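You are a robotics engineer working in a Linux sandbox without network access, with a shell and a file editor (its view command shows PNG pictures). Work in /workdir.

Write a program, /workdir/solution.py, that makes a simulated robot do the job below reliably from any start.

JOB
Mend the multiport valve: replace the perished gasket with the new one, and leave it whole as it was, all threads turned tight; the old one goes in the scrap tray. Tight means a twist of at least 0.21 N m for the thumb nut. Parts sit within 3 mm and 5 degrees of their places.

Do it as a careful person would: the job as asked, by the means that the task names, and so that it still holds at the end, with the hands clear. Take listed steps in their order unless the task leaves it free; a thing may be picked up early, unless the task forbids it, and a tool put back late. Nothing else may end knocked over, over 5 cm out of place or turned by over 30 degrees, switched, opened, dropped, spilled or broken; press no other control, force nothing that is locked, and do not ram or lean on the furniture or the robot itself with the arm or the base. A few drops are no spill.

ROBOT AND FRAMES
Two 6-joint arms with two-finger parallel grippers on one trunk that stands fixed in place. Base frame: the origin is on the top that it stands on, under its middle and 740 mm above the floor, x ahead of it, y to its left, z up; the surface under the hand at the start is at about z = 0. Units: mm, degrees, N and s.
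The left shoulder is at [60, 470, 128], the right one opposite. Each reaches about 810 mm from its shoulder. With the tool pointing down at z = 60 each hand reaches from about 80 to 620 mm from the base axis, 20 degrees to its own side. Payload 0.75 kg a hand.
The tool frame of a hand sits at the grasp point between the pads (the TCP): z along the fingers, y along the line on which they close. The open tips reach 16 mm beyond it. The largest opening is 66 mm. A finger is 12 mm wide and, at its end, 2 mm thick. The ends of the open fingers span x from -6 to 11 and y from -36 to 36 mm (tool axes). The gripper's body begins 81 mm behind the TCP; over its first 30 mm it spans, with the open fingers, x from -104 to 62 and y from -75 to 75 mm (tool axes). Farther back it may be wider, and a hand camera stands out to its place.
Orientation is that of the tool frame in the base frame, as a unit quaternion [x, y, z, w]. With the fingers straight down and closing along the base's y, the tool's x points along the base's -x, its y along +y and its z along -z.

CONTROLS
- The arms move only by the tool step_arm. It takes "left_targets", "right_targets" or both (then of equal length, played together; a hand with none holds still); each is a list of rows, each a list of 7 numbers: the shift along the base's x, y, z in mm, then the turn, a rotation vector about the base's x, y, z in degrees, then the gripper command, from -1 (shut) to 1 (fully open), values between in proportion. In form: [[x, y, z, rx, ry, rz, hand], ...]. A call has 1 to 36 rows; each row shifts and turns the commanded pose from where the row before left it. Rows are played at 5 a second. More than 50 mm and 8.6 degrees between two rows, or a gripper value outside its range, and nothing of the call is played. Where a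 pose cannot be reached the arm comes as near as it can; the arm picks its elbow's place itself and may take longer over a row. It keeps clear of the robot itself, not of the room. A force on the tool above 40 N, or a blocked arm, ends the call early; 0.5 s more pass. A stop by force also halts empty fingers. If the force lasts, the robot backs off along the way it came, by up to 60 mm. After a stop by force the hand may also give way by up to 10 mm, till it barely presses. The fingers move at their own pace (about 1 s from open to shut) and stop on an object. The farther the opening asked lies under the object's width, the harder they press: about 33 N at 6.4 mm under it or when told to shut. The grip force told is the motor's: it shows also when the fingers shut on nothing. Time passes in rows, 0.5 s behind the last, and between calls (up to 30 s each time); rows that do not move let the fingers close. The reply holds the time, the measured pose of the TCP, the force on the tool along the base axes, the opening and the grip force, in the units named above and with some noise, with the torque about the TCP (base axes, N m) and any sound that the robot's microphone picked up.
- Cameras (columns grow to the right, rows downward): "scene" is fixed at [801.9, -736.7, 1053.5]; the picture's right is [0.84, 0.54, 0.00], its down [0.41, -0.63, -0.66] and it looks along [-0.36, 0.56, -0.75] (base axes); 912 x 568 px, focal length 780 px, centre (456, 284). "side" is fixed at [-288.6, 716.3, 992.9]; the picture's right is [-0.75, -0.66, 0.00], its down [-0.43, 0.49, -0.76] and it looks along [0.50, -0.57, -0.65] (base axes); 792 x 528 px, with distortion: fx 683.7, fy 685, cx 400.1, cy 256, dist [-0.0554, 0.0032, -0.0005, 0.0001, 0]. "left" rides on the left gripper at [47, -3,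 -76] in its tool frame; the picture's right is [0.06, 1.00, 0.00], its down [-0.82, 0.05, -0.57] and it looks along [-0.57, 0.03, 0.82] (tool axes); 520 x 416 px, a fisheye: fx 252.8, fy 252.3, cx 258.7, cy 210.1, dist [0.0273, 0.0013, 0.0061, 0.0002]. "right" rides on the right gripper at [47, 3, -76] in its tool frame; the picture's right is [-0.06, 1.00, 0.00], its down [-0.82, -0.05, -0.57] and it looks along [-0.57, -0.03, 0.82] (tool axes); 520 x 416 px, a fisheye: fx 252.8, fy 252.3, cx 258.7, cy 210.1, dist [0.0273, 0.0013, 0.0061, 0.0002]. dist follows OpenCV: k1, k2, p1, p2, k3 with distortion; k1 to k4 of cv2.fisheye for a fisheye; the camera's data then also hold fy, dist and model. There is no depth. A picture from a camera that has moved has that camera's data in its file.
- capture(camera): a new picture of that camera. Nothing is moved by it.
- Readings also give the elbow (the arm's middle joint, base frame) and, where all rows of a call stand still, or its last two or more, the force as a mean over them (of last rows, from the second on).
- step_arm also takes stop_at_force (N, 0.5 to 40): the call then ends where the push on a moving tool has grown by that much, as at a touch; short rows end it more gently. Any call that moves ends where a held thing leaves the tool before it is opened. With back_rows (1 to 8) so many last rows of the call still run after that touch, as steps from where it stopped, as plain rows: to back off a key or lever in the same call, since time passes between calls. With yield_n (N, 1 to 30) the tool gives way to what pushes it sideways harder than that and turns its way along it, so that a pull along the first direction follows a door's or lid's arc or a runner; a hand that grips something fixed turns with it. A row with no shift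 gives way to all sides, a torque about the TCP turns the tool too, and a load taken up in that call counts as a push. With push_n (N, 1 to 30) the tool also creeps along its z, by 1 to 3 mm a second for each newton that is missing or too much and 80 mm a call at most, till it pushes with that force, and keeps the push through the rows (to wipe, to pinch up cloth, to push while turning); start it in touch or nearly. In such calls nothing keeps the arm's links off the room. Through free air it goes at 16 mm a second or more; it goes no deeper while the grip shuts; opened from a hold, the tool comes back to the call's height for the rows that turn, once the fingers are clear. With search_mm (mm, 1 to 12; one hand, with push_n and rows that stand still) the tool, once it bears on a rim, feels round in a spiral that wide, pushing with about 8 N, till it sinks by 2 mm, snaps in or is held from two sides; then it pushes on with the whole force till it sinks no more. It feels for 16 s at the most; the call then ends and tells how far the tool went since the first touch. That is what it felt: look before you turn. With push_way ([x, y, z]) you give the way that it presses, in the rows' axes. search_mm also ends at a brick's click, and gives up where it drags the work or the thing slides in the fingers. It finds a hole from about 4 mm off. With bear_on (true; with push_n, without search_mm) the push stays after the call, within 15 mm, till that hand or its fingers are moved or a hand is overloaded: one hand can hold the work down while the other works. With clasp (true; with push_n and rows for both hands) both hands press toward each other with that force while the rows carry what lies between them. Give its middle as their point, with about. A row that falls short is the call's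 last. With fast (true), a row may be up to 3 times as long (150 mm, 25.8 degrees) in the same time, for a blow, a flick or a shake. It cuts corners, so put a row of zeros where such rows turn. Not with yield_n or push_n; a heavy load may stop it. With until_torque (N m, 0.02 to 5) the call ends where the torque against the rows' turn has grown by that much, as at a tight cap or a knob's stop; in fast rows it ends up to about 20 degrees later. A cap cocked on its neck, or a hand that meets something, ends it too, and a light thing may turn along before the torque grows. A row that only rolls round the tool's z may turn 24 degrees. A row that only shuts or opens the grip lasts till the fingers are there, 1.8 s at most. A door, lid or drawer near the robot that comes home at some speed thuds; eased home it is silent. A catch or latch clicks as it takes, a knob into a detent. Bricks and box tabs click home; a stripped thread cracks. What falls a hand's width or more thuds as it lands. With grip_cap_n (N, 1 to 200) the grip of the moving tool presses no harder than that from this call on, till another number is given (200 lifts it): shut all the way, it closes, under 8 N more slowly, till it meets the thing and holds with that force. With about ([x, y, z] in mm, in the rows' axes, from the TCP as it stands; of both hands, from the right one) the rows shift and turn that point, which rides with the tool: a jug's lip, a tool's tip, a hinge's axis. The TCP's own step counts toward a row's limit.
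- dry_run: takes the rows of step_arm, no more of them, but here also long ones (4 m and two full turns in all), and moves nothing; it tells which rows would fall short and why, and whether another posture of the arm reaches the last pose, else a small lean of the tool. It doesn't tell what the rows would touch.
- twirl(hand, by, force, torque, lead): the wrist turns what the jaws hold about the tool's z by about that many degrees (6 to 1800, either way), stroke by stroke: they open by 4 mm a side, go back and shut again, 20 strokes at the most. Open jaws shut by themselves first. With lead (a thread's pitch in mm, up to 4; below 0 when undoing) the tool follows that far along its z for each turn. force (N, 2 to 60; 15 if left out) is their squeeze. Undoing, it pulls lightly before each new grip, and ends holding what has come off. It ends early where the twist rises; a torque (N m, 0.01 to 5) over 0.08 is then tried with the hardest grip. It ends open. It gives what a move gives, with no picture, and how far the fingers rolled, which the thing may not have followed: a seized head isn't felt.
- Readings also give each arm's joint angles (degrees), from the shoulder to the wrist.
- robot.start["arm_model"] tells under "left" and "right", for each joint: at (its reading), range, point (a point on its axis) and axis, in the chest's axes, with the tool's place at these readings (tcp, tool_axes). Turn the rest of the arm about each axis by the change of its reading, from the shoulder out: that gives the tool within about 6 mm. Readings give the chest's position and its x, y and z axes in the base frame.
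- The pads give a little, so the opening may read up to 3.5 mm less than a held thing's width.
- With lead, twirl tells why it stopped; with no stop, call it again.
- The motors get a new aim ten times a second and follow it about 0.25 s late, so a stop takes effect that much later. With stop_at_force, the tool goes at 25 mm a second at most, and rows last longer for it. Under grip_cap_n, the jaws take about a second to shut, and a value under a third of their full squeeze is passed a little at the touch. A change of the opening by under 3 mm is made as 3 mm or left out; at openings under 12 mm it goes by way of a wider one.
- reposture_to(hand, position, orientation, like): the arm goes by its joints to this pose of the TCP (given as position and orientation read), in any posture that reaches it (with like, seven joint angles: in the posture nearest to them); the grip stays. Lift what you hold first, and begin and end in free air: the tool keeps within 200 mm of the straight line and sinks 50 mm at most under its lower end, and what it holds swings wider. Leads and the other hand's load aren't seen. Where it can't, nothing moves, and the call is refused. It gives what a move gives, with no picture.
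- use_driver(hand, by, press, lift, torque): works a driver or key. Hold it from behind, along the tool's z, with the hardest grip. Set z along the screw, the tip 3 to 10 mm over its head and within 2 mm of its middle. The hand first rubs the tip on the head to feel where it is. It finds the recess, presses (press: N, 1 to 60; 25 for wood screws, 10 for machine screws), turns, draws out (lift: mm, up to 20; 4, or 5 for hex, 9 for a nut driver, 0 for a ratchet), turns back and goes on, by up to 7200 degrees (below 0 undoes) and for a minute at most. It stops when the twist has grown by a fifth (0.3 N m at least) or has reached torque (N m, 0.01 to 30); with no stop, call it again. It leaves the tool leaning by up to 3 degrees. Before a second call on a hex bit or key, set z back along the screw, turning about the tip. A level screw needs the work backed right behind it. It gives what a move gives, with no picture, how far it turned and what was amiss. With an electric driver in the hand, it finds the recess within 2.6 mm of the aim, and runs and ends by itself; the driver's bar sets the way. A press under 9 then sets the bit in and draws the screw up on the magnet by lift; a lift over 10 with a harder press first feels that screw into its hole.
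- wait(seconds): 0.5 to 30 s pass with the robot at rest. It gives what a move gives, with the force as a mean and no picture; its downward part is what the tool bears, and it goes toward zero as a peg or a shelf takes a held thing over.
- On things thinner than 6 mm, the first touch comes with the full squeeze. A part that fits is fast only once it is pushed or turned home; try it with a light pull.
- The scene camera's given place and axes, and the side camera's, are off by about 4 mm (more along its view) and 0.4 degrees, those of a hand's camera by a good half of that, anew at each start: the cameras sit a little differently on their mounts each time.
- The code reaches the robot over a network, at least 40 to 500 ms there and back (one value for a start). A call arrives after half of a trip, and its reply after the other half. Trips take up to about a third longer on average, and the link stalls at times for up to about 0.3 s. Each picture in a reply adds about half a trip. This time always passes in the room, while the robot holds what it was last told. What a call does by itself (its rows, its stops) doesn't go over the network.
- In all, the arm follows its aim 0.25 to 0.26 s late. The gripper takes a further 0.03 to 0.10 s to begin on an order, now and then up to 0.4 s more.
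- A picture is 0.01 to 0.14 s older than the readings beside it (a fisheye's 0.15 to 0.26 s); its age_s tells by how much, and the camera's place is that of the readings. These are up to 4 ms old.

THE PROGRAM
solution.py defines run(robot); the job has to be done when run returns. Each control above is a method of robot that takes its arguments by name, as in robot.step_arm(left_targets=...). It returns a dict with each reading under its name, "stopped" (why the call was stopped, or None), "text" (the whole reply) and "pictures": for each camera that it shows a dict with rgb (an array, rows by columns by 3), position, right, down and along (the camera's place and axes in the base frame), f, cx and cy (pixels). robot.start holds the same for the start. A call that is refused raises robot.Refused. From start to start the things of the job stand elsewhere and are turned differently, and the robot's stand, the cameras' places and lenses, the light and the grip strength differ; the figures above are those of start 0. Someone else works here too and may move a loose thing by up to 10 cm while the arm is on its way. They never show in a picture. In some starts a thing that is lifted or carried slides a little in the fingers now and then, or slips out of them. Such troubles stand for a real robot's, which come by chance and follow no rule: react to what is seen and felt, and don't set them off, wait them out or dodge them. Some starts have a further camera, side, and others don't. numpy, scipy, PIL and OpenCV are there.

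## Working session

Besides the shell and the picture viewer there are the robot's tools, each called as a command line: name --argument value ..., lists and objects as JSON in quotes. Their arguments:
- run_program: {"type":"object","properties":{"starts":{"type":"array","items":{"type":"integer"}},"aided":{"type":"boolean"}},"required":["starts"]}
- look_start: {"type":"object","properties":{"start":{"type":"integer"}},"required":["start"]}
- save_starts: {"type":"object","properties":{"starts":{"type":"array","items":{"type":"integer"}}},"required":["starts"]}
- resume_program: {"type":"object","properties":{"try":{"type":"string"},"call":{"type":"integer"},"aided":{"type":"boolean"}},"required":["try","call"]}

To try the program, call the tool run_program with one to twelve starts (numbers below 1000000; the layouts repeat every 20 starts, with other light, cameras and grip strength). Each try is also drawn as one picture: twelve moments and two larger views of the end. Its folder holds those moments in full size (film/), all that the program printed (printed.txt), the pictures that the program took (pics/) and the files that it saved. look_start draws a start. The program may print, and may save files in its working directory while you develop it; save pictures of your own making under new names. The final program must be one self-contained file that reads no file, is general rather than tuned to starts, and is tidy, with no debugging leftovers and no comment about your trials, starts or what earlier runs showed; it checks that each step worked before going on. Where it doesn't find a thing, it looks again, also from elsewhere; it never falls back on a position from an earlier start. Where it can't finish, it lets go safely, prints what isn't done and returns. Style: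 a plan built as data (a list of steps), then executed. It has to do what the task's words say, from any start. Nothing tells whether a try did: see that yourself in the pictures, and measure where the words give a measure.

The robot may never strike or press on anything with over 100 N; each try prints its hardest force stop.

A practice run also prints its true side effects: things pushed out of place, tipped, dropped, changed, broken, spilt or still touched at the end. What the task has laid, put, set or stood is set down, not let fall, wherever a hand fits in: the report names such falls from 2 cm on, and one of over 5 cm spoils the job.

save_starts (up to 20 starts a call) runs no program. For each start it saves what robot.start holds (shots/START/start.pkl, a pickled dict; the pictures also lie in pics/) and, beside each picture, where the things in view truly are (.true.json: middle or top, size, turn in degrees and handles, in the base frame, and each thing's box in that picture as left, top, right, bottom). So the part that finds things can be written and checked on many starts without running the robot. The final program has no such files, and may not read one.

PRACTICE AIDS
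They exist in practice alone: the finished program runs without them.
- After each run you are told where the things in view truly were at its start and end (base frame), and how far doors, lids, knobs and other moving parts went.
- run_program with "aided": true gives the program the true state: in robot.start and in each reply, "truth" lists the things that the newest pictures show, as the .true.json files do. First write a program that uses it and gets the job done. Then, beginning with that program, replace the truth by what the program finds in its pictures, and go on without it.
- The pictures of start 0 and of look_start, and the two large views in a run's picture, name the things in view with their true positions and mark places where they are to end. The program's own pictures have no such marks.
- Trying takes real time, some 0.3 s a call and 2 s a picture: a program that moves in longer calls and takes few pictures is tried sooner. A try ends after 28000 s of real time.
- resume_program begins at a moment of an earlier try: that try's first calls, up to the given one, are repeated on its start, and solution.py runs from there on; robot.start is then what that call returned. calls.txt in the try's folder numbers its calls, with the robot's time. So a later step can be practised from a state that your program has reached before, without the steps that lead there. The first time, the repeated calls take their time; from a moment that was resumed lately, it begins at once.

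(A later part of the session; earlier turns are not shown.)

```bash
cd /workdir; sed -n 860,1330p solution.py
```

```text
SAG = np.array([0.0, 0.12, 0.08, 0.04, 0.0, 0.0])      # each joint's give, by its lever under the hand's weight
SLACK = np.array([1.5, 3.0, 6.0, 5.0, 5.0, 5.0])       # degrees that plans keep away from the joints' limits
SLEW = 76.5                                            # beyond this the first joint meets the trunk
CROOK = 8.0                                            # the wrist stays bent this far to one side
STRETCH = 26.0                                         # the elbow is too straight for fine work under this angle
DOWN = pose(R=np.diag([-1.0, 1.0, -1.0]))
OPEN = 66.0
PAD_ASIDE = 3.0  # how far along the tool's x the middle of the pads lies


class Trouble(Exception):
    """A step did not go as planned."""


def heading(T):
    """The yaw of a tool pose, told by the line on which the fingers close."""
    return float(np.degrees(np.arctan2(-T[0, 1], T[1, 1])))


def gap_between(A, B):
    """The shift and turn, along the base's axes, that lead from A to B."""
    return twist(pose(B[:3, 3] - A[:3, 3], B[:3, :3] @ A[:3, :3].T))


def between(A, B, share):
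    step = nudge(gap_between(A, B) * share)
    return pose(A[:3, 3] + step[:3, 3], step[:3, :3] @ A[:3, :3])


def leaning(lean, ahead, aside=0.0):
    """The tool's pose, leant about its closing line, when its point (aside, 0, ahead) is at the origin."""
    return pose(R=turn("y", lean)) @ DOWN @ pose((-aside, 0, -ahead))


class Arm:
    """One arm: its kinematics, the error of its readings as learnt from pictures, and its moves."""

    def __init__(self, robot, side):
        self.robot, self.side = robot, side
        model = robot.start["arm_model"][side]
        chest = pose(robot.start["chest position"])
        self.zero, self.limits = np.array(model["at"])[JOINTS], np.array(model["range"])[JOINTS] + [2.0, -2.0]
        self.limits[0, 1], self.limits[4, 0] = SLEW, CROOK
        self.axes = np.array(model["axis"], float)[JOINTS]
        self.axes /= np.linalg.norm(self.axes, axis=1)[:, None]
        self.points = apply(chest, np.array(model["point"])[JOINTS])
        self.tool = chest @ pose(model["tcp"], Rotation.from_matrix(np.array(model["tool_axes"]).T).as_matrix())
        self.shoulder, self.outward = self.points[1], np.sign(self.points[1][1])
        self.wrist = apply(inv(self.tool), self.points[4])
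        self.length = norm(self.points[2] - self.points[1]) + norm(self.points[4] - self.points[2])
        self.error = np.zeros(12)
        self.covariance = np.diag(np.array([1.0, 1.0, 1.0, 3.0, 3.0, 3.0, 14.0, 14.0, 4.0, 0.7, 0.7, 2.0]) ** 2)
        self.mount = mount_of(side)
        self.lag, self.opening, self.told = np.zeros(6), OPEN, OPEN
        self.load, self.grasp, self.hold, self.heard = None, None, None, ""
        self.read(robot.start)

    def read(self, reply):
        self.q = np.array(reply[self.side + "_joint angles"], float)[JOINTS]
        T, J = self.chain(self.q)
        miss = np.array(reply[self.side + "_position"]) - T[:3, 3]
        self.q += np.clip(J[:3].T @ np.linalg.solve(J[:3] @ J[:3].T + 30 * np.eye(3), miss), -0.05, 0.05)
        self.gap, self.borne = reply[self.side + "_finger_gap"], reply[self.side + "_force"][2]
        self.wrist_torque = float(np.array(reply[self.side + "_torque"]) @ T[:3, 2])
        self.heard += str(reply.get("heard", ""))

    # -- kinematics

    def chain(self, q):
        """The tool's pose at these joint angles, as the robot reads it, and its Jacobian per degree."""
        T, axes, points = np.eye(4), np.zeros((6, 3)), np.zeros((6, 3))
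        for j, (axis, point) in enumerate(zip(self.axes, self.points)):
            axes[j], points[j] = T[:3, :3] @ axis, T[:3, :3] @ point + T[:3, 3]
            R = cv2.Rodrigues(axis * np.radians(q[j] - self.zero[j]))[0]
            T = T @ pose(point - R @ point, R)
        T = T @ self.tool
        return T, np.vstack([np.radians(np.cross(axes, T[:3, 3] - points).T), axes.T])

    def stand(self, error):
        """The error of the arm's stand, as a pose."""
        return pose(self.points[0]) @ nudge(error[6:]) @ pose(-self.points[0])

    def true(self, q, error=None):
        error = self.error if error is None else error
        return self.stand(error) @ self.chain(q + error[:6])[0]

    @property
    def T(self):
        return self.true(self.q)

    def learn(self, T, covariance):
        """Take in that the tool is truly at T; the covariance is along the tool's axes."""
        here = self.T
        H = np.array([twist(inv(here) @ self.true(self.q, self.error + 0.01 * e)) for e in np.eye(12)]).T / 0.01
        self.covariance += np.diag(np.array([0, 0, 0, 0.04, 0.04, 0.04, 0.2, 0.2, 0.2, 0, 0, 0]) ** 2)
        noise = 2 * covariance + np.diag(np.array([0.15, 0.15, 0.15, 0.05, 0.05, 0.05]) ** 2)
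        gain = self.covariance @ H.T @ np.linalg.inv(H @ self.covariance @ H.T + noise)
        self.error += gain @ twist(inv(here) @ T)
        self.covariance = (np.eye(12) - gain @ H) @ self.covariance

    def solve(self, T, near=None, slack=0.0):
        """Joint angles that put the tool truly at T, going on from those given as near; or None."""
        goal = inv(self.stand(self.error)) @ T
        out, was = apply(goal, self.wrist) - self.shoulder, self.points[4] - self.shoulder
        bearing = np.degrees(np.arctan2(out[1], out[0]) - np.arctan2(was[1], was[0]))
        slew = self.zero[0] + bearing * self.axes[0, 2]
        if norm(out) > self.length or slew - self.error[0] > SLEW + 0.5:
            return None
        if near is None:
            q = np.array([slew, 10.0, 70.0, 0.0, 90.0, 0.0])
            now, J = self.chain(q)
            q[5] = wrap(heading(goal) - heading(now)) * np.sign(J[5, 5])
        else:
            q = near + self.error[:6]
        for _ in range(25):
            now, J = self.chain(q)
            miss = gap_between(now, goal)
            if np.abs(miss).max() < 0.005:
                bent, q = q[2] > STRETCH + 16 * slack, q - self.error[:6]
                q[5] = wrap(q[5]) if near is None else q[5]
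                inside = (q > self.limits[:, 0] + slack * SLACK) & (q < self.limits[:, 1] - slack * SLACK)
                return q if bent and inside.all() else None
            step = np.linalg.solve(J.T @ J + 1e-4 * np.eye(6), J.T @ miss)
            q = q + step / max(1.0, np.abs(step).max() / 25)
            q[2] = max(q[2], STRETCH - 10)
        return None

    def lifted(self, q, height):
        """Joint angles straight over those given; where that is out of reach, with the shoulder raised instead."""
        above = self.solve(raised(self.true(q), height), q, 0.5) if height else q
        reared = q + height / 8 * np.array([0, -1, 0, 0, np.cos(np.radians(q[3])), 0])
        return np.clip(reared, *self.limits.T) if above is None else above

    def trace(self, poses):
        """Joint angles through these poses, one after the other."""
        path = [self.q]
        for T in poses:
            path.append(self.solve(T, path[-1], -0.3))
            if path[-1] is None:
                raise Trouble(f"the {self.side} hand cannot reach {np.round(T[:3, 3])}")
        return path[1:]

    def line(self, goal, pace):
        """Joint angles along the straight line to the goal, pace mm a row."""
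        here, step = self.T, gap_between(self.T, goal)
        count = int(max(norm(step[:3]) / pace, norm(step[3:]) / np.clip(pace / 2, 1, 7.5))) + 1
        return self.trace([between(here, goal, (k + 1) / count) for k in range(count)])

    # -- the load: grasp is the tool's pose on it as it was taken, hold its pose in the tool frame now

    @property
    def pads(self):
        return pose((PAD_ASIDE, 0, self.load.kind.pad))

    @property
    def swing(self):
        """How far the load has turned about the line on which the fingers close."""
        return twist(self.hold @ self.grasp)[4]

    @property
    def slant(self):
        """How far the load is turned about that line from being upright under an upright hand."""
        return float(np.degrees(np.arctan2(-self.hold[0, 2], -self.hold[2, 2])))

    def swung(self, angle):
        """The hold, were the load to swing that much further."""
        return self.pads @ pose(R=turn("y", angle)) @ inv(self.pads) @ self.hold

    # -- moves

    def command(self, q):
        """The commanded pose under which the arm hangs at these joint angles."""
        return self.chain(q + SAG * self.chain(q)[1][2])[0]

    def play(self, steps, **options):
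        """Play rows; a change of the opening comes first, in a row of its own."""
        steps = [np.zeros(6)] * (self.opening != self.told) + list(steps)
        rows, self.told = [[*(float(x) for x in step), self.opening / 33 - 1] for step in steps], self.opening
        reply = self.robot.step_arm(**{self.side + "_targets": rows}, **options)
        self.read(reply)
        if reply["stopped"]:
            self.lag = np.zeros(6)
            if not options.keys() & {"until_torque", "search_mm", "stop_at_force"}:
                raise Trouble(reply["stopped"])
        return reply["stopped"]

    def follow(self, path, rest=0, touching=False, **options):
        """Lead the joints along a path, commanding each beyond its friction's play.

        What is left between command and arm counts as a press if the hand is touching, else as the arm's own error.
        """
        q, lag, steps, marks = self.q, self.lag, [], []
        aim = self.command(q + lag)
        first = np.clip(lag + 12 * (path[0] - q), -PLAY, PLAY)
        if np.abs(first - lag).max() > 0.3 and not touching:
            path = [q] + list(path)
        for goal in path:
            lag = np.clip(lag + 12 * (goal - q), -PLAY, PLAY) if goal is not q else lag + 0.85 * (first - lag)
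            q, before = goal, aim
            aim = self.command(q + lag)
            step = gap_between(before, aim)
            parts = int(max(norm(step[:3]) / 49, norm(step[3:]) / 8.5)) + 1
            steps += [step / parts] * parts
            marks += [q + lag] * parts
        steps += [np.zeros(6)] * rest
        marks += marks[-1:] * rest
        for k in range(0, len(steps), 35):
            before = self.q
            if self.play(steps[k:k + 35], **options):
                return True
            self.lag = marks[k:k + 35][-1] - self.q
            if not touching:
                self.lag = np.clip(self.lag, -PLAY, PLAY)
                self.lag += 0.5 * (np.abs(self.q - before) > 0.15) * (lag - self.lag)
        return False

    def move(self, goal, pace=8.0, rest=2, touching=False):
        self.follow(self.line(goal, pace), rest, touching)

    def rise(self, height):
        self.follow(list(np.linspace(self.q, self.lifted(self.q, height), int(height / 6) + 2)[1:]), rest=2)

    def settle(self, goal, aside, up, point=(0, 0, 0)):
        """Correct what friction has left over on the way to a pose, till a point of the tool is this near to it."""
        for _ in range(4):
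            d = gap_between(self.T @ pose(point), goal @ pose(point))
            if norm(d[:2]) < aside and abs(d[2]) < up and norm(d[3:]) < 0.5 + 0.5 * aside:
                break
            self.move(goal)

    def press(self, force, rows, **options):
        """Push down with a force. The call that ends it with a stop brings the command back to the arm."""
        if not self.play([np.zeros(6)] * rows, push_n=force, push_way=[0, 0, -1], **options):
            self.play([np.array([0, 0, -1.0, 0, 0, 0])] * 6, stop_at_force=0.5)

    def pull(self, force):
        """Pull up on what is gripped, by steps, till it resists with this force; tell whether it came away."""
        low = self.T
        for height in (6, 10, 14, 18, 22):
            self.move(raised(low, height), 3.0, 1, touching=True)
            if self.T[2, 3] - low[2, 3] > 3.5:
                return True
            if -self.borne > force:
                break
        self.relax()
        return False

    def relax(self):
        """Take the command back to where the arm is, so that it presses on nothing."""
        self.play([gap_between(self.command(self.q + self.lag), self.command(self.q))])
        self.lag = np.zeros(6)

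    def grip(self, opening, cap=200.0):
        self.opening = opening
        self.play([np.zeros(6)], grip_cap_n=cap)

    def view(self):
        """A new picture of the hand's camera, placed where the camera is thought to be."""
        view = View(self.robot.capture(camera=self.side)["pictures"][self.side])
        view.T = self.T @ self.mount
        hide_fingers(view, self.mount, self.gap)
        return view


# ---------------------------------------------------------------- planning

FINGER_CUTS = [(16, -1, 10.5, 2.5), (11, -3, 11, 4.5), (6, -5, 11.5, 6.5), (-6, -9, 13.5, 12), (-20, -14, 16, 18),
               (-35, -20, 19, 25), (-50, -25, 20, 32), (-66, -25, 22, 38)]  # z, x from and to, thickness
FINGER = np.array([(x, y, z) for z, x0, x1, thick in FINGER_CUTS for x in np.linspace(x0, x1, 3) for y in (0, thick)])
HOUSING = np.vstack([np.reshape(np.meshgrid(*(np.linspace(lo, hi, (hi - lo) // 26 + 2) for lo, hi in box)), (3, -1)).T
                     for box in [((-30, 25), (-75, 75), (-111, -81)), ((-104, -30), (-25, 25), (-140, -90)),
                                 ((30, 62), (-12, 12), (-105, -70)), ((-30, 30), (-30, 30), (-230, -130))]])
LEANS = [(0, 8, -8), (15, -15), (22, -22), (30, -30), (38, -38), (46, -46)]
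RISES = (0, 35, 75, 130, 200)
FAR = 60.0


def hand_at(gap):
    """Points on the hand, in the tool frame."""
    finger = FINGER + [0, gap / 2, 0]
    return np.vstack([finger, finger * [1, -1, 1], HOUSING])


MARGINS = np.interp(-hand_at(0)[:, 2], [-16, 10, 80], [0.5, 3, 10])


def grasps(kind, T, lean):
    """The tool's poses, leant this far from the vertical, on a thing that has the pose T; in the thing's frame."""
    hand, found = hand_at(kind.opening), []
    for grip in kind.grips:
        up = (T @ grip)[2, :3]
        slant = np.degrees(np.arctan2(up[0], up[2])) if up[2] < 0.9 else 0.0
        tool = T @ grip @ leaning(slant + lean, kind.pad, PAD_ASIDE)
        rise = max(0.05 * abs(lean), 2.5 - apply(tool, hand)[:, 2].min())
        grasp = inv(T) @ raised(tool, rise)
        if abs(up[1]) < 0.45 and rise < 9 and (distance(kind.solids, apply(grasp, hand)) > MARGINS).all():
            found.append(grasp)
    return found


@dataclass(eq=False)
class Part:
    """A thing in the room. Its state is fixed, seated, loose, astray, held or lost."""
    name: str
    T: np.ndarray
    state: str
    turns: float = 0.0  # how far a nut is from tight

    def __post_init__(self):
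        self.kind = KINDS[self.name]


class Room:
    """Where everything is, and the grasps and ways that keep clear of it."""

    def __init__(self, arms):
        self.arms, self.floor = arms, Floor()
        self.parts = {name: Part(name, flat(300, 300 if name == "new gasket" else -300), "lost") for name in KINDS}
        self.parts["robot"] = Part("robot", np.eye(4), "fixed")

    def standing(self, *but):
        return [part for part in self.parts.values() if part.state not in ("held", "lost") and part not in but]

    def space(self, points, but=None, far=FAR):
        """How far each point is from the standing things, far at the most."""
        space = np.full(len(points), far)
        for part in self.standing(but):
            local = apply(inv(part.T), points)
            near = np.linalg.norm(local, axis=1) < part.kind.size + far
            if near.any():
                space[near] = np.minimum(space[near], distance(part.kind.solids, local[near]))
        return space

    def clearance(self, T, gap, but=None, arm=None):
        """How much room the hand has to spare at a pose; with the arm's load, however it swings, if an arm is given."""
        points, margins = hand_at(gap), MARGINS
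        if arm and arm.load:
            swings = (-90, -45, 0, 45, 90) if arm.load.kind.hang else (0,)
            load = np.vstack([apply(arm.swung(angle), arm.load.kind.shell[::3]) for angle in swings])
            points, margins = np.vstack([points, load]), np.r_[margins, np.zeros(len(load))]
        points = apply(T, points)
        return float((np.minimum(self.space(points, but), points[:, 2]) - margins).min())

    def reach(self, arm, part, T, slack=1.0):
        """Joint angles over the tool pose T, if the hand can get down to the part from there; else None."""
        low = arm.solve(T, None, slack) if tilt_of(T) > 180 - part.kind.lean else None
        high = None if low is None else arm.solve(raised(T, part.kind.lift), low, slack - 0.3)
        rooms = (self.clearance(raised(T, z), part.kind.opening, part) for z in (0, 20))
        return None if high is None or min(rooms) < 5 * (slack - 1) else high

    def deliver(self, arm, part, grasp, goals, slack=1.0):
        """The best goal in the first group of goals that this grasp reaches, and the joints over it."""
        for group in goals:
            options = [(goal, self.reach(arm, part, goal @ grasp, slack)) for goal in group]
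            options = [option for option in options if option[1] is not None]
            if options:
                return min(options, key=lambda option: effort(option[1]))
        return None

    def choose(self, part, goals):
        """The arm and the least leaning grasp that take a part to one of the arm's goals, and the joints over it."""
        goals = {arm: goals(arm) for arm in self.arms}
        for leans in LEANS:
            options = [(effort(q) + 3 * abs(lean), arm, grasp, q)
                       for lean in leans for grasp in grasps(part.kind, part.T, lean) for arm in self.arms
                       if (q := self.reach(arm, part, part.T @ grasp)) is not None]
            for _, arm, grasp, q in sorted(options, key=lambda option: option[0]):
                if self.deliver(arm, part, grasp, goals[arm]):
                    return arm, grasp, q
        return None

    def rightable(self, arm, part, T):
        """Whether a part at the pose T is the right way up, or can be taken with a good lean toward that."""
        top = part.kind.stages[0][2, :3]
        return max(T[2, 2], T[2, :3] @ top) > 0.9 or any(
            self.reach(arm, part, T @ grasp) is not None
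            for grasp in grasps(part.kind, T, 38) if -grasp[:3, 2] @ top > T[2, :3] @ top)

    def spots(self, part, rest, arm, count=10):
        """Groups of poses on free, bare table where the arm can lay a part down, the nearest to the valve first."""
        radius = np.hypot(*apply(rest, part.kind.shell)[:, :2].T).max()
        places = np.array([arm.shoulder * [1, 1, 0] + polar(reach, arm.outward * bearing)
                           for reach in range(240, 520, 20) for bearing in range(-72, 20, 3)])
        disc = np.array([polar(r, a) for r in np.linspace(0.3, 1, 4) * (radius + 15) for a in range(0, 360, 20)])
        spare = self.space(places + [0, 0, 8], part, radius + (60.0 if tilt_of(rest) < 15 else 130.0)) - radius
        cost = np.linalg.norm(places - self.parts["body"].T[:3, 3], axis=1) - 3 * spare + 1000 * (spare < 30)
        cost[spare < (30 if part.state == "seated" else 12)] = np.inf
        cost[(self.space(places + [0, 0, 180], part, 140.0) < 135) | (np.abs(places[:, 1]) + radius > 580)] = np.inf
        cost[self.floor.at(self.floor.bare > 0.45, places[:, None] + disc).mean(1) < 0.9] = np.inf
        groups = []
        while len(groups) < count and np.isfinite(cost.min()):
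            place = places[cost.argmin()]
            poses = [flat(*place, yaw) @ rest for yaw in range(0, 360, 45)]
            groups.append([T for T in poses if self.rightable(arm, part, T)])
            cost[np.linalg.norm(places - place, axis=1) < 45] = np.inf
        return groups

    def draw(self, arm):
        """The tool's poses that draw a swung load over its far end, on a free spot, till it lies the right way up."""
        part, swing = arm.load, arm.slant
        shell, level = part.kind.shell, arm.swung(-swing)
        tip = shell[np.linalg.norm(apply(inv(arm.pads) @ arm.hold, shell), axis=1).argmax()]
        for steepest in (60, 72, 85):
            for goal in sum(self.spots(part, part.kind.rests[0], arm), []):
                poses = []
                for share in np.linspace(1, 0, 19):
                    T = goal @ inv(level) @ arm.swung(share * np.clip(swing, -steepest, steepest) - swing)
                    shift = [*(apply(goal, tip) - apply(T, tip))[:2], -apply(T, shell)[:, 2].min()]
                    poses.append(pose(shift) @ T @ inv(arm.swung((share - 1) * swing)))
                if all(self.reach(arm, part, raised(T, 3)) is not None for T in poses[::-6]):
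                    return poses
        raise Trouble(f"there is no place to lay the {part.name} down")

    def vantage(self, arm, point, away, roll=0.0):
        """Joint angles at which the tool points at a place from that far away; or None."""
        for lean in (0, 15, -15, 30, -30, 45, -45):
            poses = [flat(*point, yaw) @ leaning(lean, away) for yaw in range(0, 360, 20)]
            options = [(arm.solve(T, None, 1.0), T) for T in poses]
            for q, T in sorted((o for o in options if o[0] is not None), key=lambda o: abs(o[0][5] - roll)):
                if self.clearance(T, OPEN, None, arm) > 20:
                    return q
        return None

    def sweep(self, nut, seat):
        """The arm, grasp and range of yaws of the strokes that turn a nut best."""
        options = []
        for lean in (0, 12, -12, 20, -20, 28, -28, 36, -36, 44, -44):
            grasp = nut.kind.grips[0] @ leaning(lean, nut.kind.pad)
            for arm in self.arms:
                poses = [seat @ flat(0, 0, 0, yaw) @ grasp for yaw in range(0, 360, 10)]
                q, first = None, 0
                for k, T in enumerate(poses * 2):
                    q = arm.solve(raised(T, THREAD), q, 0.9)
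                    if q is None or self.clearance(T, nut.kind.opening, nut) < 0:
                        q, first = None, k + 1
                    elif k - first >= 4:
                        options.append((10 * (k - first) + 0.1 * q[2], arm, grasp, (10 * first, 10 * k)))
            if any(option[0] > 110 for option in options):
                break
        return max(options, key=lambda option: option[0])[1:] if options else None

    def walk(self, arm, corners, wanted):
        """Joint angles, row by row, through the corners, slow where there is little room; None if there is too little.

        Near its two ends the way may be as narrow as they are.
        """
        path, corners = [arm.q], list(corners)
        ends = [(arm.true(q)[:3, 3], self.clearance(arm.true(q), arm.gap, None, arm)) for q in (arm.q, corners[-1])]
        while corners and len(path) < 200:
            here, J = arm.true(path[-1]), arm.chain(path[-1])[1]
            room, aways = self.clearance(here, arm.gap, None, arm), [norm(here[:3, 3] - end) for end, _ in ends]
            if room < min(wanted, *(least - 3 + 0.1 * away for away, (_, least) in zip(aways, ends))):
                return None
            ahead, pace = corners[0] - path[-1], np.clip(min(room, 10 + 0.6 * min(aways)), 8, 42)
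            rows = max(norm(J[:3] @ ahead) / pace, norm(J[3:] @ ahead) / 8)
            step = ahead / rows if rows > 1 else corners.pop(0) - path[-1]
            if np.abs(step).max() > 1e-6:
                path.append(path[-1] + step)
        return None if corners else path[1:] or path

    def route(self, arm, goal):
        """The lowest free way to the joint angles of the goal."""
        ups, downs = ({rise: arm.lifted(q, rise) for rise in RISES} for q in (arm.q, goal))
        for wanted in (18, 8):
            for up, down in sorted(((a, b) for a in RISES for b in RISES), key=sum):
                path = self.walk(arm, [ups[up], downs[down], goal], wanted)
                if path:
                    return path
        raise Trouble(f"no free way for the {arm.side} arm")
```

```bash
cd /workdir; sed -n 1330,1700p solution.py
```

```text
def effort(q):
    """How awkward a posture is: a straight elbow and a wound wrist count against it."""
    return 0.5 * abs(q[5]) + 0.5 * abs(q[3]) - min(q[2], 80)


# ---------------------------------------------------------------- looking

DOUBTS = {"seated": (0.8, 0.8, 0.4, 0.3, 0.3, 1.5), "loose": (4, 4, 1.5, 0.7, 0.7, 4),
          "astray": (4, 4, 4, 4, 4, 4), "held": (2.5, 0.4, 2.5, 0.2, 4, 2)}
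OUTLOOKS = [(170, 240), (380, 240), (330, 450)]  # places on each arm's side from which the bench is seen


def convincing(thing, expected):
    """Whether a fit is to be believed: the farther it is from the expected pose, the more edges have to bear it out."""
    return thing.seen > 15 and thing.support > 0.37 + 0.03 * min(norm(twist(inv(expected) @ thing.T)), 6)


class Scout:
    """Moves the hands about and keeps the room's record true to what their cameras show."""

    def __init__(self, robot):
        self.robot, self.view, self.arms = robot, None, [Arm(robot, side) for side in ("left", "right")]
        self.room, self.busy = Room(self.arms), None
        self.parts, self.body = self.room.parts, self.room.parts["body"]

    def travel(self, arm, q):
        """Take an arm to these joint angles, once the other is out of its way."""
        if self.busy not in (None, arm):
            self.retire(self.busy)
        self.busy = arm
        arm.follow(self.room.route(arm, q), rest=2)

    def retire(self, arm):
        self.travel(arm, arm.solve(pose((290, 490 * arm.outward, 260)) @ DOWN))
        self.busy = None

    def visit(self, arm, point, away, roll=0.0):
        """Point the hand at a place from that far away, if it can be done."""
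        q = self.room.vantage(arm, point, away, roll)
        if q is not None:
            arm.opening = 0.0 if arm.load else OPEN
            self.travel(arm, q)
        return q is not None

    def known(self):
        """The parts whose looks and places are known."""
        return [part for part in self.parts.values() if part.state != "lost" and part.name != "leaflet"]

    def model(self, arm, part, T, wide=False):
        """A part at a pose, ready to be fitted with the doubt that its state leaves, or with a wider one."""
        doubt = 3 * np.maximum(DOUBTS[part.state], 1) if wide else DOUBTS.get(part.state)
        pivot = inv(T) @ arm.T @ arm.pads if part is arm.load else part.kind.middle(T)
        return Thing(part.kind.solids, T, doubt, pivot=pivot)

    def refit(self, arm, part, things):
        """Seek farther for a part that fits badly; for a load, through every way in which it may have swung.

        The cover's round outline fits at any turn, so it is fitted again as its labels suggest.
        """
        best = things[part]
        others = [Thing(other.solids, other.T, None, False) for other in things.values() if other is not best]
        if best.support < 0.7:
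            swings = range(-140, 141, 20) if part is arm.load and best.support < 0.55 else ()
            tries = [self.model(arm, part, T, True) for T in [arm.T @ arm.swung(angle) for angle in swings] or [part.T]]
            for thing in tries:
                fit(self.view, [thing, *others], None, (30, 22, 16, 10, 6, 4, 2.5, 2))
            thing = max(best, *tries, key=lambda thing: thing.seen * thing.support ** 2)
            best = thing if thing.support > best.support + 0.2 else best
        if part.name == "cover" and tilt_of(best.T) < 60 and abs(angle := turn_by_labels(self.view, best.T)) > 1:
            thing = self.model(arm, part, best.T @ flat(0, 0, 0, angle))
            fit(self.view, [thing, *others])
            best = thing if thing.seen > 15 and thing.support > best.support - 0.05 else best
        return best

    def look(self, arm, target=None, rough=False):
        """Fit what is near the hand to a new picture, and give the parts that are where they were thought to be.

        The valve's body corrects the arm's readings; the poses of the target and of the load are renewed.
        """
        view = self.view = arm.view()
        if arm.load:
            arm.load.T = arm.T @ arm.hold
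        things = {part: self.model(arm, part, part.T) for part in self.known() if norm((part.T - view.T)[:2, 3]) < 330}
        if not any(thing.edges for thing in things.values()):
            return set()
        doubt, reaches = [2, 2, 2, 0.7, 0.7, 0.7], (10, 6, 4, 2.5, 2)
        if rough:
            bounds = self.body.T[:2, 3:] + [-70, 70]
            shown = candidates(view, VALVE.solids, VALVE.paints, [yaw_of(self.body.T)], bounds, 1)[0][0]
            view.T = self.body.T @ inv(shown) @ view.T
            doubt, reaches = [12, 12, 8, 4, 4, 4], (16, 12, 8, 5, 3, 2)
        fit(view, list(things.values()), doubt, reaches, inv(arm.mount))
        covariance = view.covariance
        for part in things.keys() & {target, arm.load}:
            things[part] = self.refit(arm, part, things)
        seen = {part for part, thing in things.items() if convincing(thing, part.T)}
        if self.body in seen and things[self.body].seen > 60:
            arm.learn(view.T @ inv(arm.mount), covariance)
        shift = arm.T @ arm.mount @ inv(view.T)
        view.T = arm.T @ arm.mount
        for part in seen & {target, arm.load}:
            part.T = shift @ things[part].T
        if arm.load in seen:
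            arm.hold = inv(arm.T) @ arm.load.T
        for part in things.keys() - {target}:
            if part.state == "loose" and things[part].due > 30 and things[part].support < 0.2:
                self.spot(part, self.suspect(part, part.T[:3, 3]), 0.65)
        return seen

    def seat_of(self, part):
        return self.body.T @ SEATS[part.name]

    def misfit(self, part, seat):
        """How far a part is from its seat: sideways, upward, tilted and turned."""
        d = inv(seat) @ part.T
        return norm(d[:2, 3]), d[2, 3], tilt_of(d), wrap(yaw_of(d), part.kind.period) if part.kind.period else 0.0

    def suspect(self, part, aim):
        """The poses, with their scores, at which the last picture suggests a lost part round a place."""
        view, kind = self.view, KINDS[part.name]
        for other in self.room.standing(part):
            if other.kind is kind or other.name == "leaflet":
                view.hide(apply(other.T, other.kind.shell))
        guessed = [guess for level in ((0, 12) if kind.packing else (0,))
                   for guess in guesses(view, kind, aim[:2, None] + [-170, 170], level)]
        if part.name in SEATS and norm(part.T[:2, 3] - self.body.T[:2, 3]) < 200:
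            seat = raised(self.seat_of(part), min(part.turns, THREAD))
            turns = np.array([seat[:3, :3], part.T[:3, :3]])
            guessed += zip((pose(seat[:3, 3], R) for R in turns), painted(view, kind, seat[None, :3, 3], turns))
            for level in (seat[2, 3] + 12, 107 if self.parts["cover"].state == "seated" else 80):
                guessed += guesses(view, kind, self.body.T[:2, 3:] + [-90, 90], level, 2)
        if kind.grips and part.name not in NUTS:
            guessed += [guess for T, _ in best_first(guessed)[:3] for guess in tilted(view, kind, T)]
        return best_first(guessed)

    def spot(self, part, guessed, least=0.5):
        """Take the best of the guesses for a lost part's pose, if the last picture bears it out."""
        others = [Thing(other.kind.solids, other.T, None, False) for other in self.known() if other is not part]
        thing = find(self.view, KINDS[part.name], guessed, others, least)
        if thing is None:
            return False
        part.T, part.state, part.kind = thing.T, "astray", KINDS[part.name].at(thing.T)
        shell = apply(part.T, part.kind.shell)
        if shell[:, 2].min() < 15:
            sunk = [z - 100 * self.room.space(shell + [0, 0, z], part, 0.0).mean() for z in range(8)]
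            part.T = raised(part.T, np.argmin(sunk))
            part.state = "loose" if part.kind.rests_at(part.T) else "astray"
        if part.name in NUTS:
            aside, up, tilt, _ = self.misfit(part, self.seat_of(part))
            if aside < 3 and abs(up) < THREAD + 3 and tilt < 6:
                part.state, part.turns = "seated", up
        if part.kind.packing and part.state == "loose" and 6 < part.T[2, 3]:
            self.parts["card"].T, self.parts["card"].state = flat(*part.T[:2, 3]), "fixed"
        return True

    def glance(self, part, aim, away, roll=0.0):
        """Look at a place with the hand that holds something, or else the nearer one; give the guesses for a part."""
        arms = [arm for arm in self.arms if arm.load] or sorted(self.arms, key=lambda arm: norm(aim - arm.shoulder))
        arm = next((arm for arm in arms if self.visit(arm, aim, away, roll)), None)
        if arm is None:
            return []
        self.look(arm)
        return self.suspect(part, aim)

    def locate(self, part):
        """Look for a lost part round where it was last, then all over the bench.

        Where its colours show, the hand looks closely at that place, from up to three sides.
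        """
        last, tried = part.T[:3, 3] * [1, 1, 0], []
        aims = [last] + [last + polar(110, angle) for angle in (45, 135, 225, 315)]
        aims += [np.array([x, side * y, 0.0]) for side in (1, -1) for x, y in OUTLOOKS]
        for aim in aims:
            guessed = self.glance(part, aim, 240)
            for roll, least in ((0, 0.68), (80, 0.6), (-80, 0.5)):
                hints = [(T @ part.kind.middle(T))[:3, 3] for T, score in guessed if score > HINT]
                hint = next((hint for hint in hints if all(norm((hint - old)[:2]) > 50 for old in tried)), None)
                if hint is None:
                    break
                guessed = self.glance(part, hint, 50 + 1.4 * part.kind.size, roll)
                if self.spot(part, guessed, least):
                    return
            else:
                tried.append(hint)
        raise Trouble(f"the {part.name} is not to be found")

    def find_valve(self):
        def views():
            for camera in ("scene", "side"):
                if camera in self.robot.start["pictures"]:
                    yield View(self.robot.capture(camera=camera)["pictures"][camera])
            for arm in self.arms:
                if self.visit(arm, (220, 40 * arm.outward, 0), 330):
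                    yield arm.view()

        for view in views():
            valve = find(view, VALVE, guesses(view, VALVE, BENCH))
            if valve:
                self.body.T, self.body.state = flat(*valve.T[:2, 3], 0, yaw_of(valve.T)), "fixed"
                for name in SEATS.keys() - {"new gasket"}:
                    self.parts[name].T, self.parts[name].state = self.body.T @ SEATS[name], "seated"
                return
        raise Trouble("the valve is not to be found")

    def find_camera(self, arm):
        """Learn how a camera sits on its hand, from pictures of the fingers before several backgrounds."""
        shots = [(View(self.robot.start["pictures"][arm.side]), OPEN)]
        for roll in (70, -70, 140, 0):
            shots.append((arm.view(), arm.gap))
            arm.mount, share = fit_mount(shots, mount_of(arm.side))
            if share > 0.7:
                return
            self.visit(arm, (290, 400 * arm.outward, 0), 260, roll)
        raise Trouble(f"the {arm.side} camera does not show its fingers")

    def calibrate(self, arm):
        """Learn the error of an arm's readings from three views of the valve."""
        count = 0
        for away, roll in ((130, 0), (90, 80), (60, -80), (110, 130), (80, -130), (160, 40)):
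            if count < 3 and self.visit(arm, raised(self.body.T, 148)[:3, 3], away, roll):
                count += self.body in self.look(arm, rough=not count)
        if count < 3:
            raise Trouble(f"the {arm.side} camera does not show the valve")

    def recentre(self, arm):
        """Put down to the first sight of the valve what an arm has taken for the shift of its stand."""
        for part in self.room.standing(self.parts["robot"]):
            part.T = flat(*-arm.error[6:8]) @ part.T
        arm.error[6:8] = 0

    def survey(self):
        """Find the valve, tune both arms on it, and map the rest of the bench."""
        for arm in self.arms:
            self.busy = None
            self.retire(arm)
            self.find_camera(arm)
        self.find_valve()
        for arm in self.arms:
            self.calibrate(arm)
            if arm is self.arms[0]:
                self.recentre(arm)
            for x, y in OUTLOOKS:
                aim = np.array([x, y * arm.outward, 0.0])
                if self.visit(arm, aim, 300):
                    self.look(arm)
                    self.room.floor.add(self.view)
                    for name in ("new gasket", "tray"):
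                        if self.parts[name].state == "lost":
                            self.spot(self.parts[name], self.suspect(self.parts[name], aim), 0.6)
        leaflet = self.room.floor.leaflet()
        if leaflet is not None:
            self.parts["leaflet"].T, self.parts["leaflet"].state = leaflet, "fixed"
        for name in ("new gasket", "tray"):
            if self.parts[name].state == "lost":
                self.locate(self.parts[name])


# ---------------------------------------------------------------- handling

TIGHT = 0.38  # N m at the wrist, which leaves well over the twist asked for once its friction is taken off
FIRM = 0.31   # N m that will do if the pads slip before that
SWUNG = 14.0  # degrees by which a load may swing in the fingers before it is put down and taken anew


class Spanner:
    """A hand round a thumb nut. It keeps count of how many turns the nut is from tight."""

    def __init__(self, arm, nut, seat, grasp, yaw):
        self.arm, self.nut, self.seat, self.grasp, self.yaw = arm, nut, seat, grasp, yaw

    def pose(self, yaw, turns):
        return self.seat @ flat(0, 0, np.clip(turns, 0, THREAD), yaw) @ self.grasp

    def swing(self, to, opening, **options):
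        """Go round the nut to a yaw; with shut fingers the nut turns too, and is pressed on till its thread holds."""
        arm, nut, shut, start = self.arm, self.nut, not opening, self.yaw
        yaws = np.linspace(start, to, int(abs(to - start) / 8) + 2)[1:]
        if shut and arm.opening:
            arm.settle(self.pose(start, nut.turns), 2.0, 3.0)
        poses = [self.pose(yaw, nut.turns + shut * (yaw - start) / 360) for yaw in yaws]
        if shut and to < start and nut.turns > THREAD - 1.2:
            poses = [raised(T, (arm.T - poses[0])[2, 3] - 2.5) for T in poses]
        arm.opening = opening
        stopped = arm.follow(arm.trace(poses), touching=shut, **options)
        middle = (start + to) / 2
        self.yaw = middle + wrap(yaw_of(inv(self.seat) @ arm.T @ inv(self.grasp)) - middle)
        nut.turns += shut * (self.yaw - start) / 360
        if shut and abs(arm.gap - nut.kind.width) > 4:
            raise Trouble(f"the fingers have lost {nut.name}")
        return stopped


class Mechanic(Scout):
    """The steps of the job. Each starts from the room as it is, so it can be tried again."""

    def ways(self, part, goals):
        """Where a part may go, best first, each as a function of the arm: to its goals, or down to be taken anew."""
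        return [goals] * (tilt_of(part.T) < 60) + [partial(self.room.spots, part, rest) for rest in part.kind.stages]

    def approach(self, part, goals):
        """Bring an open hand over a part, with a grasp that serves for its way, and see that it is still there."""
        for _ in range(5):
            if part.state == "lost":
                self.locate(part)
            part.kind = KINDS[part.name].at(part.T)
            choice = next(filter(None, (self.room.choose(part, way) for way in self.ways(part, goals))), None)
            if choice is None:
                raise Trouble(f"no grasp takes the {part.name} to its place")
            arm, grasp, q = choice
            arm.opening, was = part.kind.opening, part.T
            self.travel(arm, q)
            if part not in self.look(arm, part):
                part.state = "lost"
            elif norm(twist(inv(was) @ part.T)) < 10:
                return arm, grasp
        raise Trouble(f"the {part.name} does not stay in sight")

    def take(self, arm, part, grasp):
        """Go down to a part and shut the fingers on it."""
        arm.move(raised(part.T @ grasp, 2), rest=1)
        arm.settle(part.T @ grasp, 0.9, 1.3)
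        arm.relax()
        arm.grip(0.0)
        if not 0.8 * part.kind.width - 1 < arm.gap < 1.05 * part.kind.width + 1.3:
            part.state = "lost"
            raise Trouble(f"the fingers missed the {part.name}")
        squared = twist(inv(arm.T) @ part.T @ grasp) * [1, 0, 1, 0, 1, 1]
        arm.load, arm.grasp, arm.hold, part.state = part, grasp, nudge(squared) @ inv(grasp), "held"

    def pick(self, part, goals):
        """Take a part and lift it."""
        arm, grasp = self.approach(part, goals)
        state = part.state
        self.take(arm, part, grasp)
        if not arm.pull(45):
            self.release(arm, state)
            if part.name in NUTS:
                part.state, part.turns = "seated", THREAD - 0.8
            raise Trouble(f"the {part.name} does not come away")
        arm.move(raised(part.T @ grasp, part.kind.lift), 5.0)
        if part.kind.hang:
            arm.rise(part.kind.hang)
        self.check_load(arm)

    def check_load(self, arm, in_the_open=True):
        """See how the load lies in the fingers now. Close to its seat it may be hard to see."""
        part = arm.load
        if arm.gap < 0.5 * part.kind.width:
            raise Trouble(f"the {part.name} has slipped out")
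        if part not in self.look(arm) and in_the_open:
            raise Trouble(f"the {part.name} is not seen in the fingers")
        if part.kind.hang and abs(arm.swing) > SWUNG:
            raise Trouble(f"the {part.name} has swung in the fingers")

    def carry(self, part, goals):
        """Bring a part over one of its goals; where no grasp serves for that, by way of the table."""
        for _ in range(6):
            if part.state != "held":
                self.pick(part, goals)
            arm, ways = self.busy, self.ways(part, goals)
            options = ((way, self.room.deliver(arm, part, inv(arm.hold), way(arm), 0.3)) for way in ways)
            way, found = next((option for option in options if option[1]), (None, None))
            if found is None:
                break
            self.travel(arm, arm.lifted(found[1], part.kind.hang))
            self.check_load(arm)
            if way is goals:
                return arm, found[0]
            if found[0][2, :3] @ LEVER_HANGING[2, :3] > 0.99:
                self.lay(arm)
```

```bash
cd /workdir; sed -n 1700,2010p solution.py
```

```text
                self.lay(arm)
            else:
                self.set_down(arm, found[0])
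        raise Trouble(f"the {part.name} cannot be taken to its place")

    def height(self, arm, goal):
        return (arm.T @ arm.hold)[2, 3] - goal[2, 3]

    def sink(self, arm, goal, start, end):
        """Lower the load between two heights over its goal, in short steps; tell whether it came to bear."""
        behind = 0.0
        for height in np.linspace(start, end, int(np.ceil((start - end) / 2.2)) + 1)[1:]:
            arm.move(raised(goal, height) @ inv(arm.hold), 2.3, 1, touching=True)
            before, behind = behind, self.height(arm, goal) - height
            if (behind > 3.2 and behind > before + 1.2 > 2.2) or (behind > 1 and arm.borne > 19):
                return True
        return False

    def release(self, arm, state="loose"):
        """Let go of the load, and see from above how it has come to lie."""
        part = arm.load
        arm.relax()
        part.T, part.state, arm.load = arm.T @ arm.hold, state, None
        arm.grip(part.kind.opening)
        arm.move(arm.T @ pose(36 * arm.T[2, :3] * [1, 0, 1]), 6.0)
        if part not in self.look(arm, part):
            part.state = "lost"

    def set_down(self, arm, goal):
        part = arm.load
        arm.move(raised(goal, 5) @ inv(arm.hold), rest=1)
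        if not self.sink(arm, goal, 5, -12) or self.height(arm, goal) > 5:
            raise Trouble(f"the {part.name} does not come to stand")
        self.release(arm)
        if part.state == "lost" or tilt_of(goal) > 15:
            part.state = "lost"
            self.locate(part)

    def lay(self, arm):
        """Put down a load that hangs askew, the right way up; how it lies then has to be found anew."""
        part, poses = arm.load, self.room.draw(arm)
        self.travel(arm, arm.solve(raised(poses[0], 30)))
        arm.move(raised(poses[0], 16), 5.0, 1)
        self.sink(arm, poses[0] @ arm.hold, 16, -8)
        offsets = np.linspace(arm.T[2, 3] - poses[0][2, 3] - 1, 0, len(poses))
        arm.follow(arm.trace([raised(T, offset) for T, offset in zip(poses, offsets)]), touching=True)
        arm.hold = arm.swung(-arm.slant)
        self.release(arm)
        part.state = "lost"

    def let_go(self, arm):
        """Lower a load, however it lies in the fingers, till it bears on a free spot, and open them."""
        height = 125 + arm.load.kind.hang
        if not any(self.visit(arm, group[0][:3, 3], height) for group in self.room.spots(arm.load, UPRIGHT, arm)):
            raise Trouble(f"there is no place to lay the {arm.load.name} down")
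        self.sink(arm, raised(arm.T @ arm.hold, -height), height, 0)
        self.release(arm)

    def enter(self, arm, goal, mouth):
        """Line the load up over a height at which it enters something, and lower it; if it bears, feel for the way."""
        for _ in range(4):
            if self.height(arm, goal) < mouth + 1:
                arm.move(raised(arm.T, mouth + 4 - self.height(arm, goal)), 3.0, 1)
            arm.move(raised(goal, mouth + 4) @ inv(arm.hold), 6.0)
            self.check_load(arm, False)
            arm.settle(raised(goal, mouth + 2.5) @ inv(arm.hold), 0.5, 1.3, arm.hold[:3, 3])
            self.sink(arm, goal, mouth + 2.5, mouth - 6)
            if self.height(arm, goal) > mouth - 2.5:
                arm.relax()
                arm.press(5, 3, search_mm=4)
            if self.height(arm, goal) < mouth - 2.5 and norm((arm.T @ arm.hold - goal)[:2, 3]) < 4:
                return
        raise Trouble(f"the {arm.load.name} does not go in")

    def reach_round(self, nut):
        """Put an open hand round a nut. Gives its spanner, the ends of its strokes and the pose by which it came."""
        seat = self.seat_of(nut)
        sweep = self.room.sweep(nut, seat)
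        if sweep is None:
            raise Trouble(f"{nut.name} cannot be turned")
        arm, grasp, (lo, hi) = sweep
        yaw = (lo + hi) / 2
        spanner = Spanner(arm, nut, seat, grasp, yaw)
        stroke = spanner.pose(yaw, nut.turns)
        for lean in sum(LEANS, ()):
            entry = stroke @ pose((0, 0, nut.kind.pad), turn("y", lean)) @ pose((0, 0, -nut.kind.pad))
            q = self.room.reach(arm, nut, entry)
            if q is not None:
                arm.opening = nut.kind.opening
                self.travel(arm, q)
                if nut not in self.look(arm, nut) or self.misfit(nut, seat)[0] > 4:
                    nut.state = "lost"
                    raise Trouble(f"{nut.name} is not on its stud")
                arm.move(entry, rest=1)
                if lean:
                    arm.move(stroke, rest=1)
                return spanner, lo, hi, inv(stroke) @ entry
        raise Trouble(f"the hand cannot get round {nut.name}")

    def leave(self, spanner, yaw, entry):
        arm, nut = spanner.arm, spanner.nut
        arm.relax()
        spanner.swing(yaw, nut.kind.opening)
        nut.T = raised(spanner.seat, np.clip(nut.turns, 0, THREAD))
        entry = spanner.pose(yaw, nut.turns) @ entry
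        arm.move(entry, rest=0)
        arm.move(raised(entry, 34), 6.0)

    # -- the steps

    def unscrew(self, name):
        """Undo a nut. The last strokes end with a pull, so that the fingers never open round a nut that is free."""
        nut = self.parts[name]
        if nut.state == "lost":
            self.locate(nut)
        if nut.state != "seated":
            return
        spanner, lo, hi, entry = self.reach_round(nut)
        arm = spanner.arm
        for _ in range(int(8 * 360 / (hi - lo)) + 2):
            spanner.swing(lo, nut.kind.opening)
            spanner.swing(min(hi, lo + max(90, 360 * (THREAD + 0.4 - nut.turns))), 0.0, grip_cap_n=200)
            if nut.turns > THREAD - 0.7 and arm.pull(16):
                arm.load, arm.grasp, arm.hold, nut.state = nut, spanner.grasp, inv(spanner.grasp), "held"
                arm.rise(nut.kind.lift)
                return self.check_load(arm)
        self.leave(spanner, (lo + hi) / 2, entry)
        raise Trouble(f"{name} does not come off")

    def park(self, name):
        part = self.parts[name]
        if name in NUTS:
            self.unscrew(name)
        if part.state != "loose" or part.T[2, 3] > 10 or tilt_of(part.T) > 15:
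            self.set_down(*self.carry(part, partial(self.room.spots, part, part.kind.rests[0])))

    def scrap(self, name):
        part, tray = self.parts[name], self.parts["tray"]

        def goals(_):
            return [[flat(*tray.T[:2, 3], 4, yaw) for yaw in range(0, 360, 15)]]

        for _ in range(3):
            if tray.state == "lost":
                self.locate(tray)
            arm, goal = self.carry(part, goals)
            if tray not in self.look(arm, tray):
                tray.state = "lost"
            elif norm(tray.T[:2, 3] - goal[:2, 3]) < 12:
                self.set_down(arm, pose((*tray.T[:2, 3], 4), goal[:3, :3]))
                if norm(part.T[:2, 3] - tray.T[:2, 3]) < 30:
                    return
        raise Trouble(f"the {name} is not in the tray")

    def fit_in(self, name):
        part = self.parts[name]
        part.turns = THREAD if name in NUTS else 0.0
        seat = raised(self.seat_of(part), part.turns)
        if name == "lever":
            seat[:2, 3] = self.parts["rotor"].T[:2, 3]
        period = part.kind.period
        yaws = [period * round(yaw_of(inv(seat) @ part.T) / period)] if period else range(0, 360, 15)
        arm, goal = self.carry(part, lambda _: [[seat @ flat(0, 0, 0, yaw) for yaw in yaws]])
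        for mouth in part.kind.mouths:
            self.enter(arm, goal, mouth)
        arm.heard = ""
        if self.height(arm, goal) > 4:
            arm.move(raised(goal, 3) @ inv(arm.hold), 3.0, 1, touching=True)
        self.sink(arm, goal, self.height(arm, goal), -5)
        for force in (14, 20, 28):
            if name == "lever" and "snap" not in arm.heard:
                arm.press(force, 14)
        snapped = "snap" in arm.heard
        self.check_load(arm, False)
        if not snapped and norm(self.misfit(part, seat)[:2]) > 4.5:
            raise Trouble(f"the {name} has not gone down into its place")
        self.release(arm)
        aside, up, tilt, yaw = self.misfit(part, seat)
        sits = snapped and abs(up) < 5 if name == "lever" else abs(up) < 2.4 and tilt < 3 and abs(yaw) < 3.5
        if part.state == "lost" or aside > 2.4 or not sits:
            if name == "lever":
                self.park(name)
                self.align("rotor")
            raise Trouble(f"the {name} does not sit in its place")
        part.T, part.state = seat @ flat(0, 0, 0, yaw_of(inv(seat) @ part.T)), "seated"

    def screw(self, name):
        nut = self.parts[name]
        if nut.state == "lost":
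            self.locate(nut)
        if nut.state != "seated":
            self.fit_in(name)
        spanner, lo, hi, entry = self.reach_round(nut)
        arm, tight, firm = spanner.arm, False, 0
        for _ in range(int(9 * 360 / (hi - lo)) + 4):
            spanner.swing(hi, nut.kind.opening)
            if spanner.swing(lo, 0.0, grip_cap_n=24, until_torque=0.2) or -arm.wrist_torque > 0.2:
                for _ in range(6):
                    if not tight and spanner.yaw > lo + 4:
                        spanner.swing(max(lo, spanner.yaw - 9), 0.0, grip_cap_n=200)
                        firm += -arm.wrist_torque > FIRM
                        tight = -arm.wrist_torque > TIGHT or firm > 4
            if tight:
                break
        self.leave(spanner, (lo + hi) / 2, entry)
        nut.state = "loose"
        seen = nut in self.look(arm, nut)
        nut.state = "seated"
        up = self.misfit(nut, spanner.seat)[1]
        if not (tight and seen and up < 2):
            nut.turns = np.clip(up, 0.0, THREAD)
            if tight and seen:
                self.unscrew(name)
            raise Trouble(f"{name} is not tight")

    def align(self, name):
        """Turn the rotor or the lever in its seat till it points as it did."""
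        part = self.parts[name]
        seat = self.seat_of(part)
        for _ in range(4):
            arm, grasp = self.approach(part, lambda _: [[seat]])
            yaw = self.misfit(part, seat)[3]
            if abs(yaw) < 2:
                return
            self.take(arm, part, grasp)
            arm.move(part.T @ flat(0, 0, 0, -yaw) @ inv(arm.hold), 4.0, touching=True)
            self.release(arm, "seated")
        raise Trouble(f"the {name} does not point as it did")

    def clear_hands(self):
        if self.busy:
            self.retire(self.busy)

    # -- troubles

    def recover(self):
        """After a trouble: note a load that is gone, free the fingers, back off, and put down a load that is awry."""
        arm = self.busy
        if arm is None:
            return
        arm.relax()
        if arm.load and arm.gap < 0.5 * arm.load.kind.width:
            arm.load.T, arm.load.state, arm.load = arm.T @ arm.hold, "lost", None
        if not arm.load:
            arm.grip(min(OPEN, max(arm.opening, arm.gap + 14 * (not arm.opening))))
        hang = arm.load.kind.hang if arm.load else 0.0
        if arm.T[2, 3] < 230:
            arm.rise(36 + hang)
        if arm.load and arm.load not in self.look(arm):
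            self.let_go(arm)
        elif hang and abs(arm.swing) > SWUNG:
            self.lay(arm)

    def attempt(self, step, *names):
        """Try a step a few times; tell whether it was done."""
        for tries in range(7):
            try:
                if tries:
                    self.recover()
                step(self, *names)
                return True
            except Exception as trouble:
                print(f"{step.__name__} {' '.join(names)}: {trouble}")
        return False

    def unload(self):
        if self.busy and self.busy.load:
            self.let_go(self.busy)

    def give_up(self):
        """Put down what is held and take the hands away."""
        for step in (Mechanic.recover, Mechanic.unload, Mechanic.clear_hands):
            self.attempt(step)


PLAN = [
    (Mechanic.survey,),
    (Mechanic.park, "lever"),
    *[(step, nut) for nut in NUTS for step in (Mechanic.unscrew, Mechanic.park)],
    (Mechanic.park, "cover"),
    (Mechanic.park, "rotor"),
    (Mechanic.scrap, "old gasket"),
    (Mechanic.fit_in, "new gasket"),
    (Mechanic.fit_in, "rotor"),
    (Mechanic.fit_in, "cover"),
    *[(step, nut) for nut in NUTS for step in (Mechanic.fit_in, Mechanic.screw)],
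    (Mechanic.align, "rotor"),
    (Mechanic.fit_in, "lever"),
    (Mechanic.align, "lever"),
    (Mechanic.clear_hands,),
]


def run(robot):
    mechanic = Mechanic(robot)
    for done, step in enumerate(PLAN):
        if not mechanic.attempt(*step):
            mechanic.give_up()
            print("Not done:", "; ".join(" ".join([action.__name__, *names]) for action, *names in PLAN[done:]))
            return
    print("The valve is whole again, with the new gasket in it; the old one is in the tray.")
```

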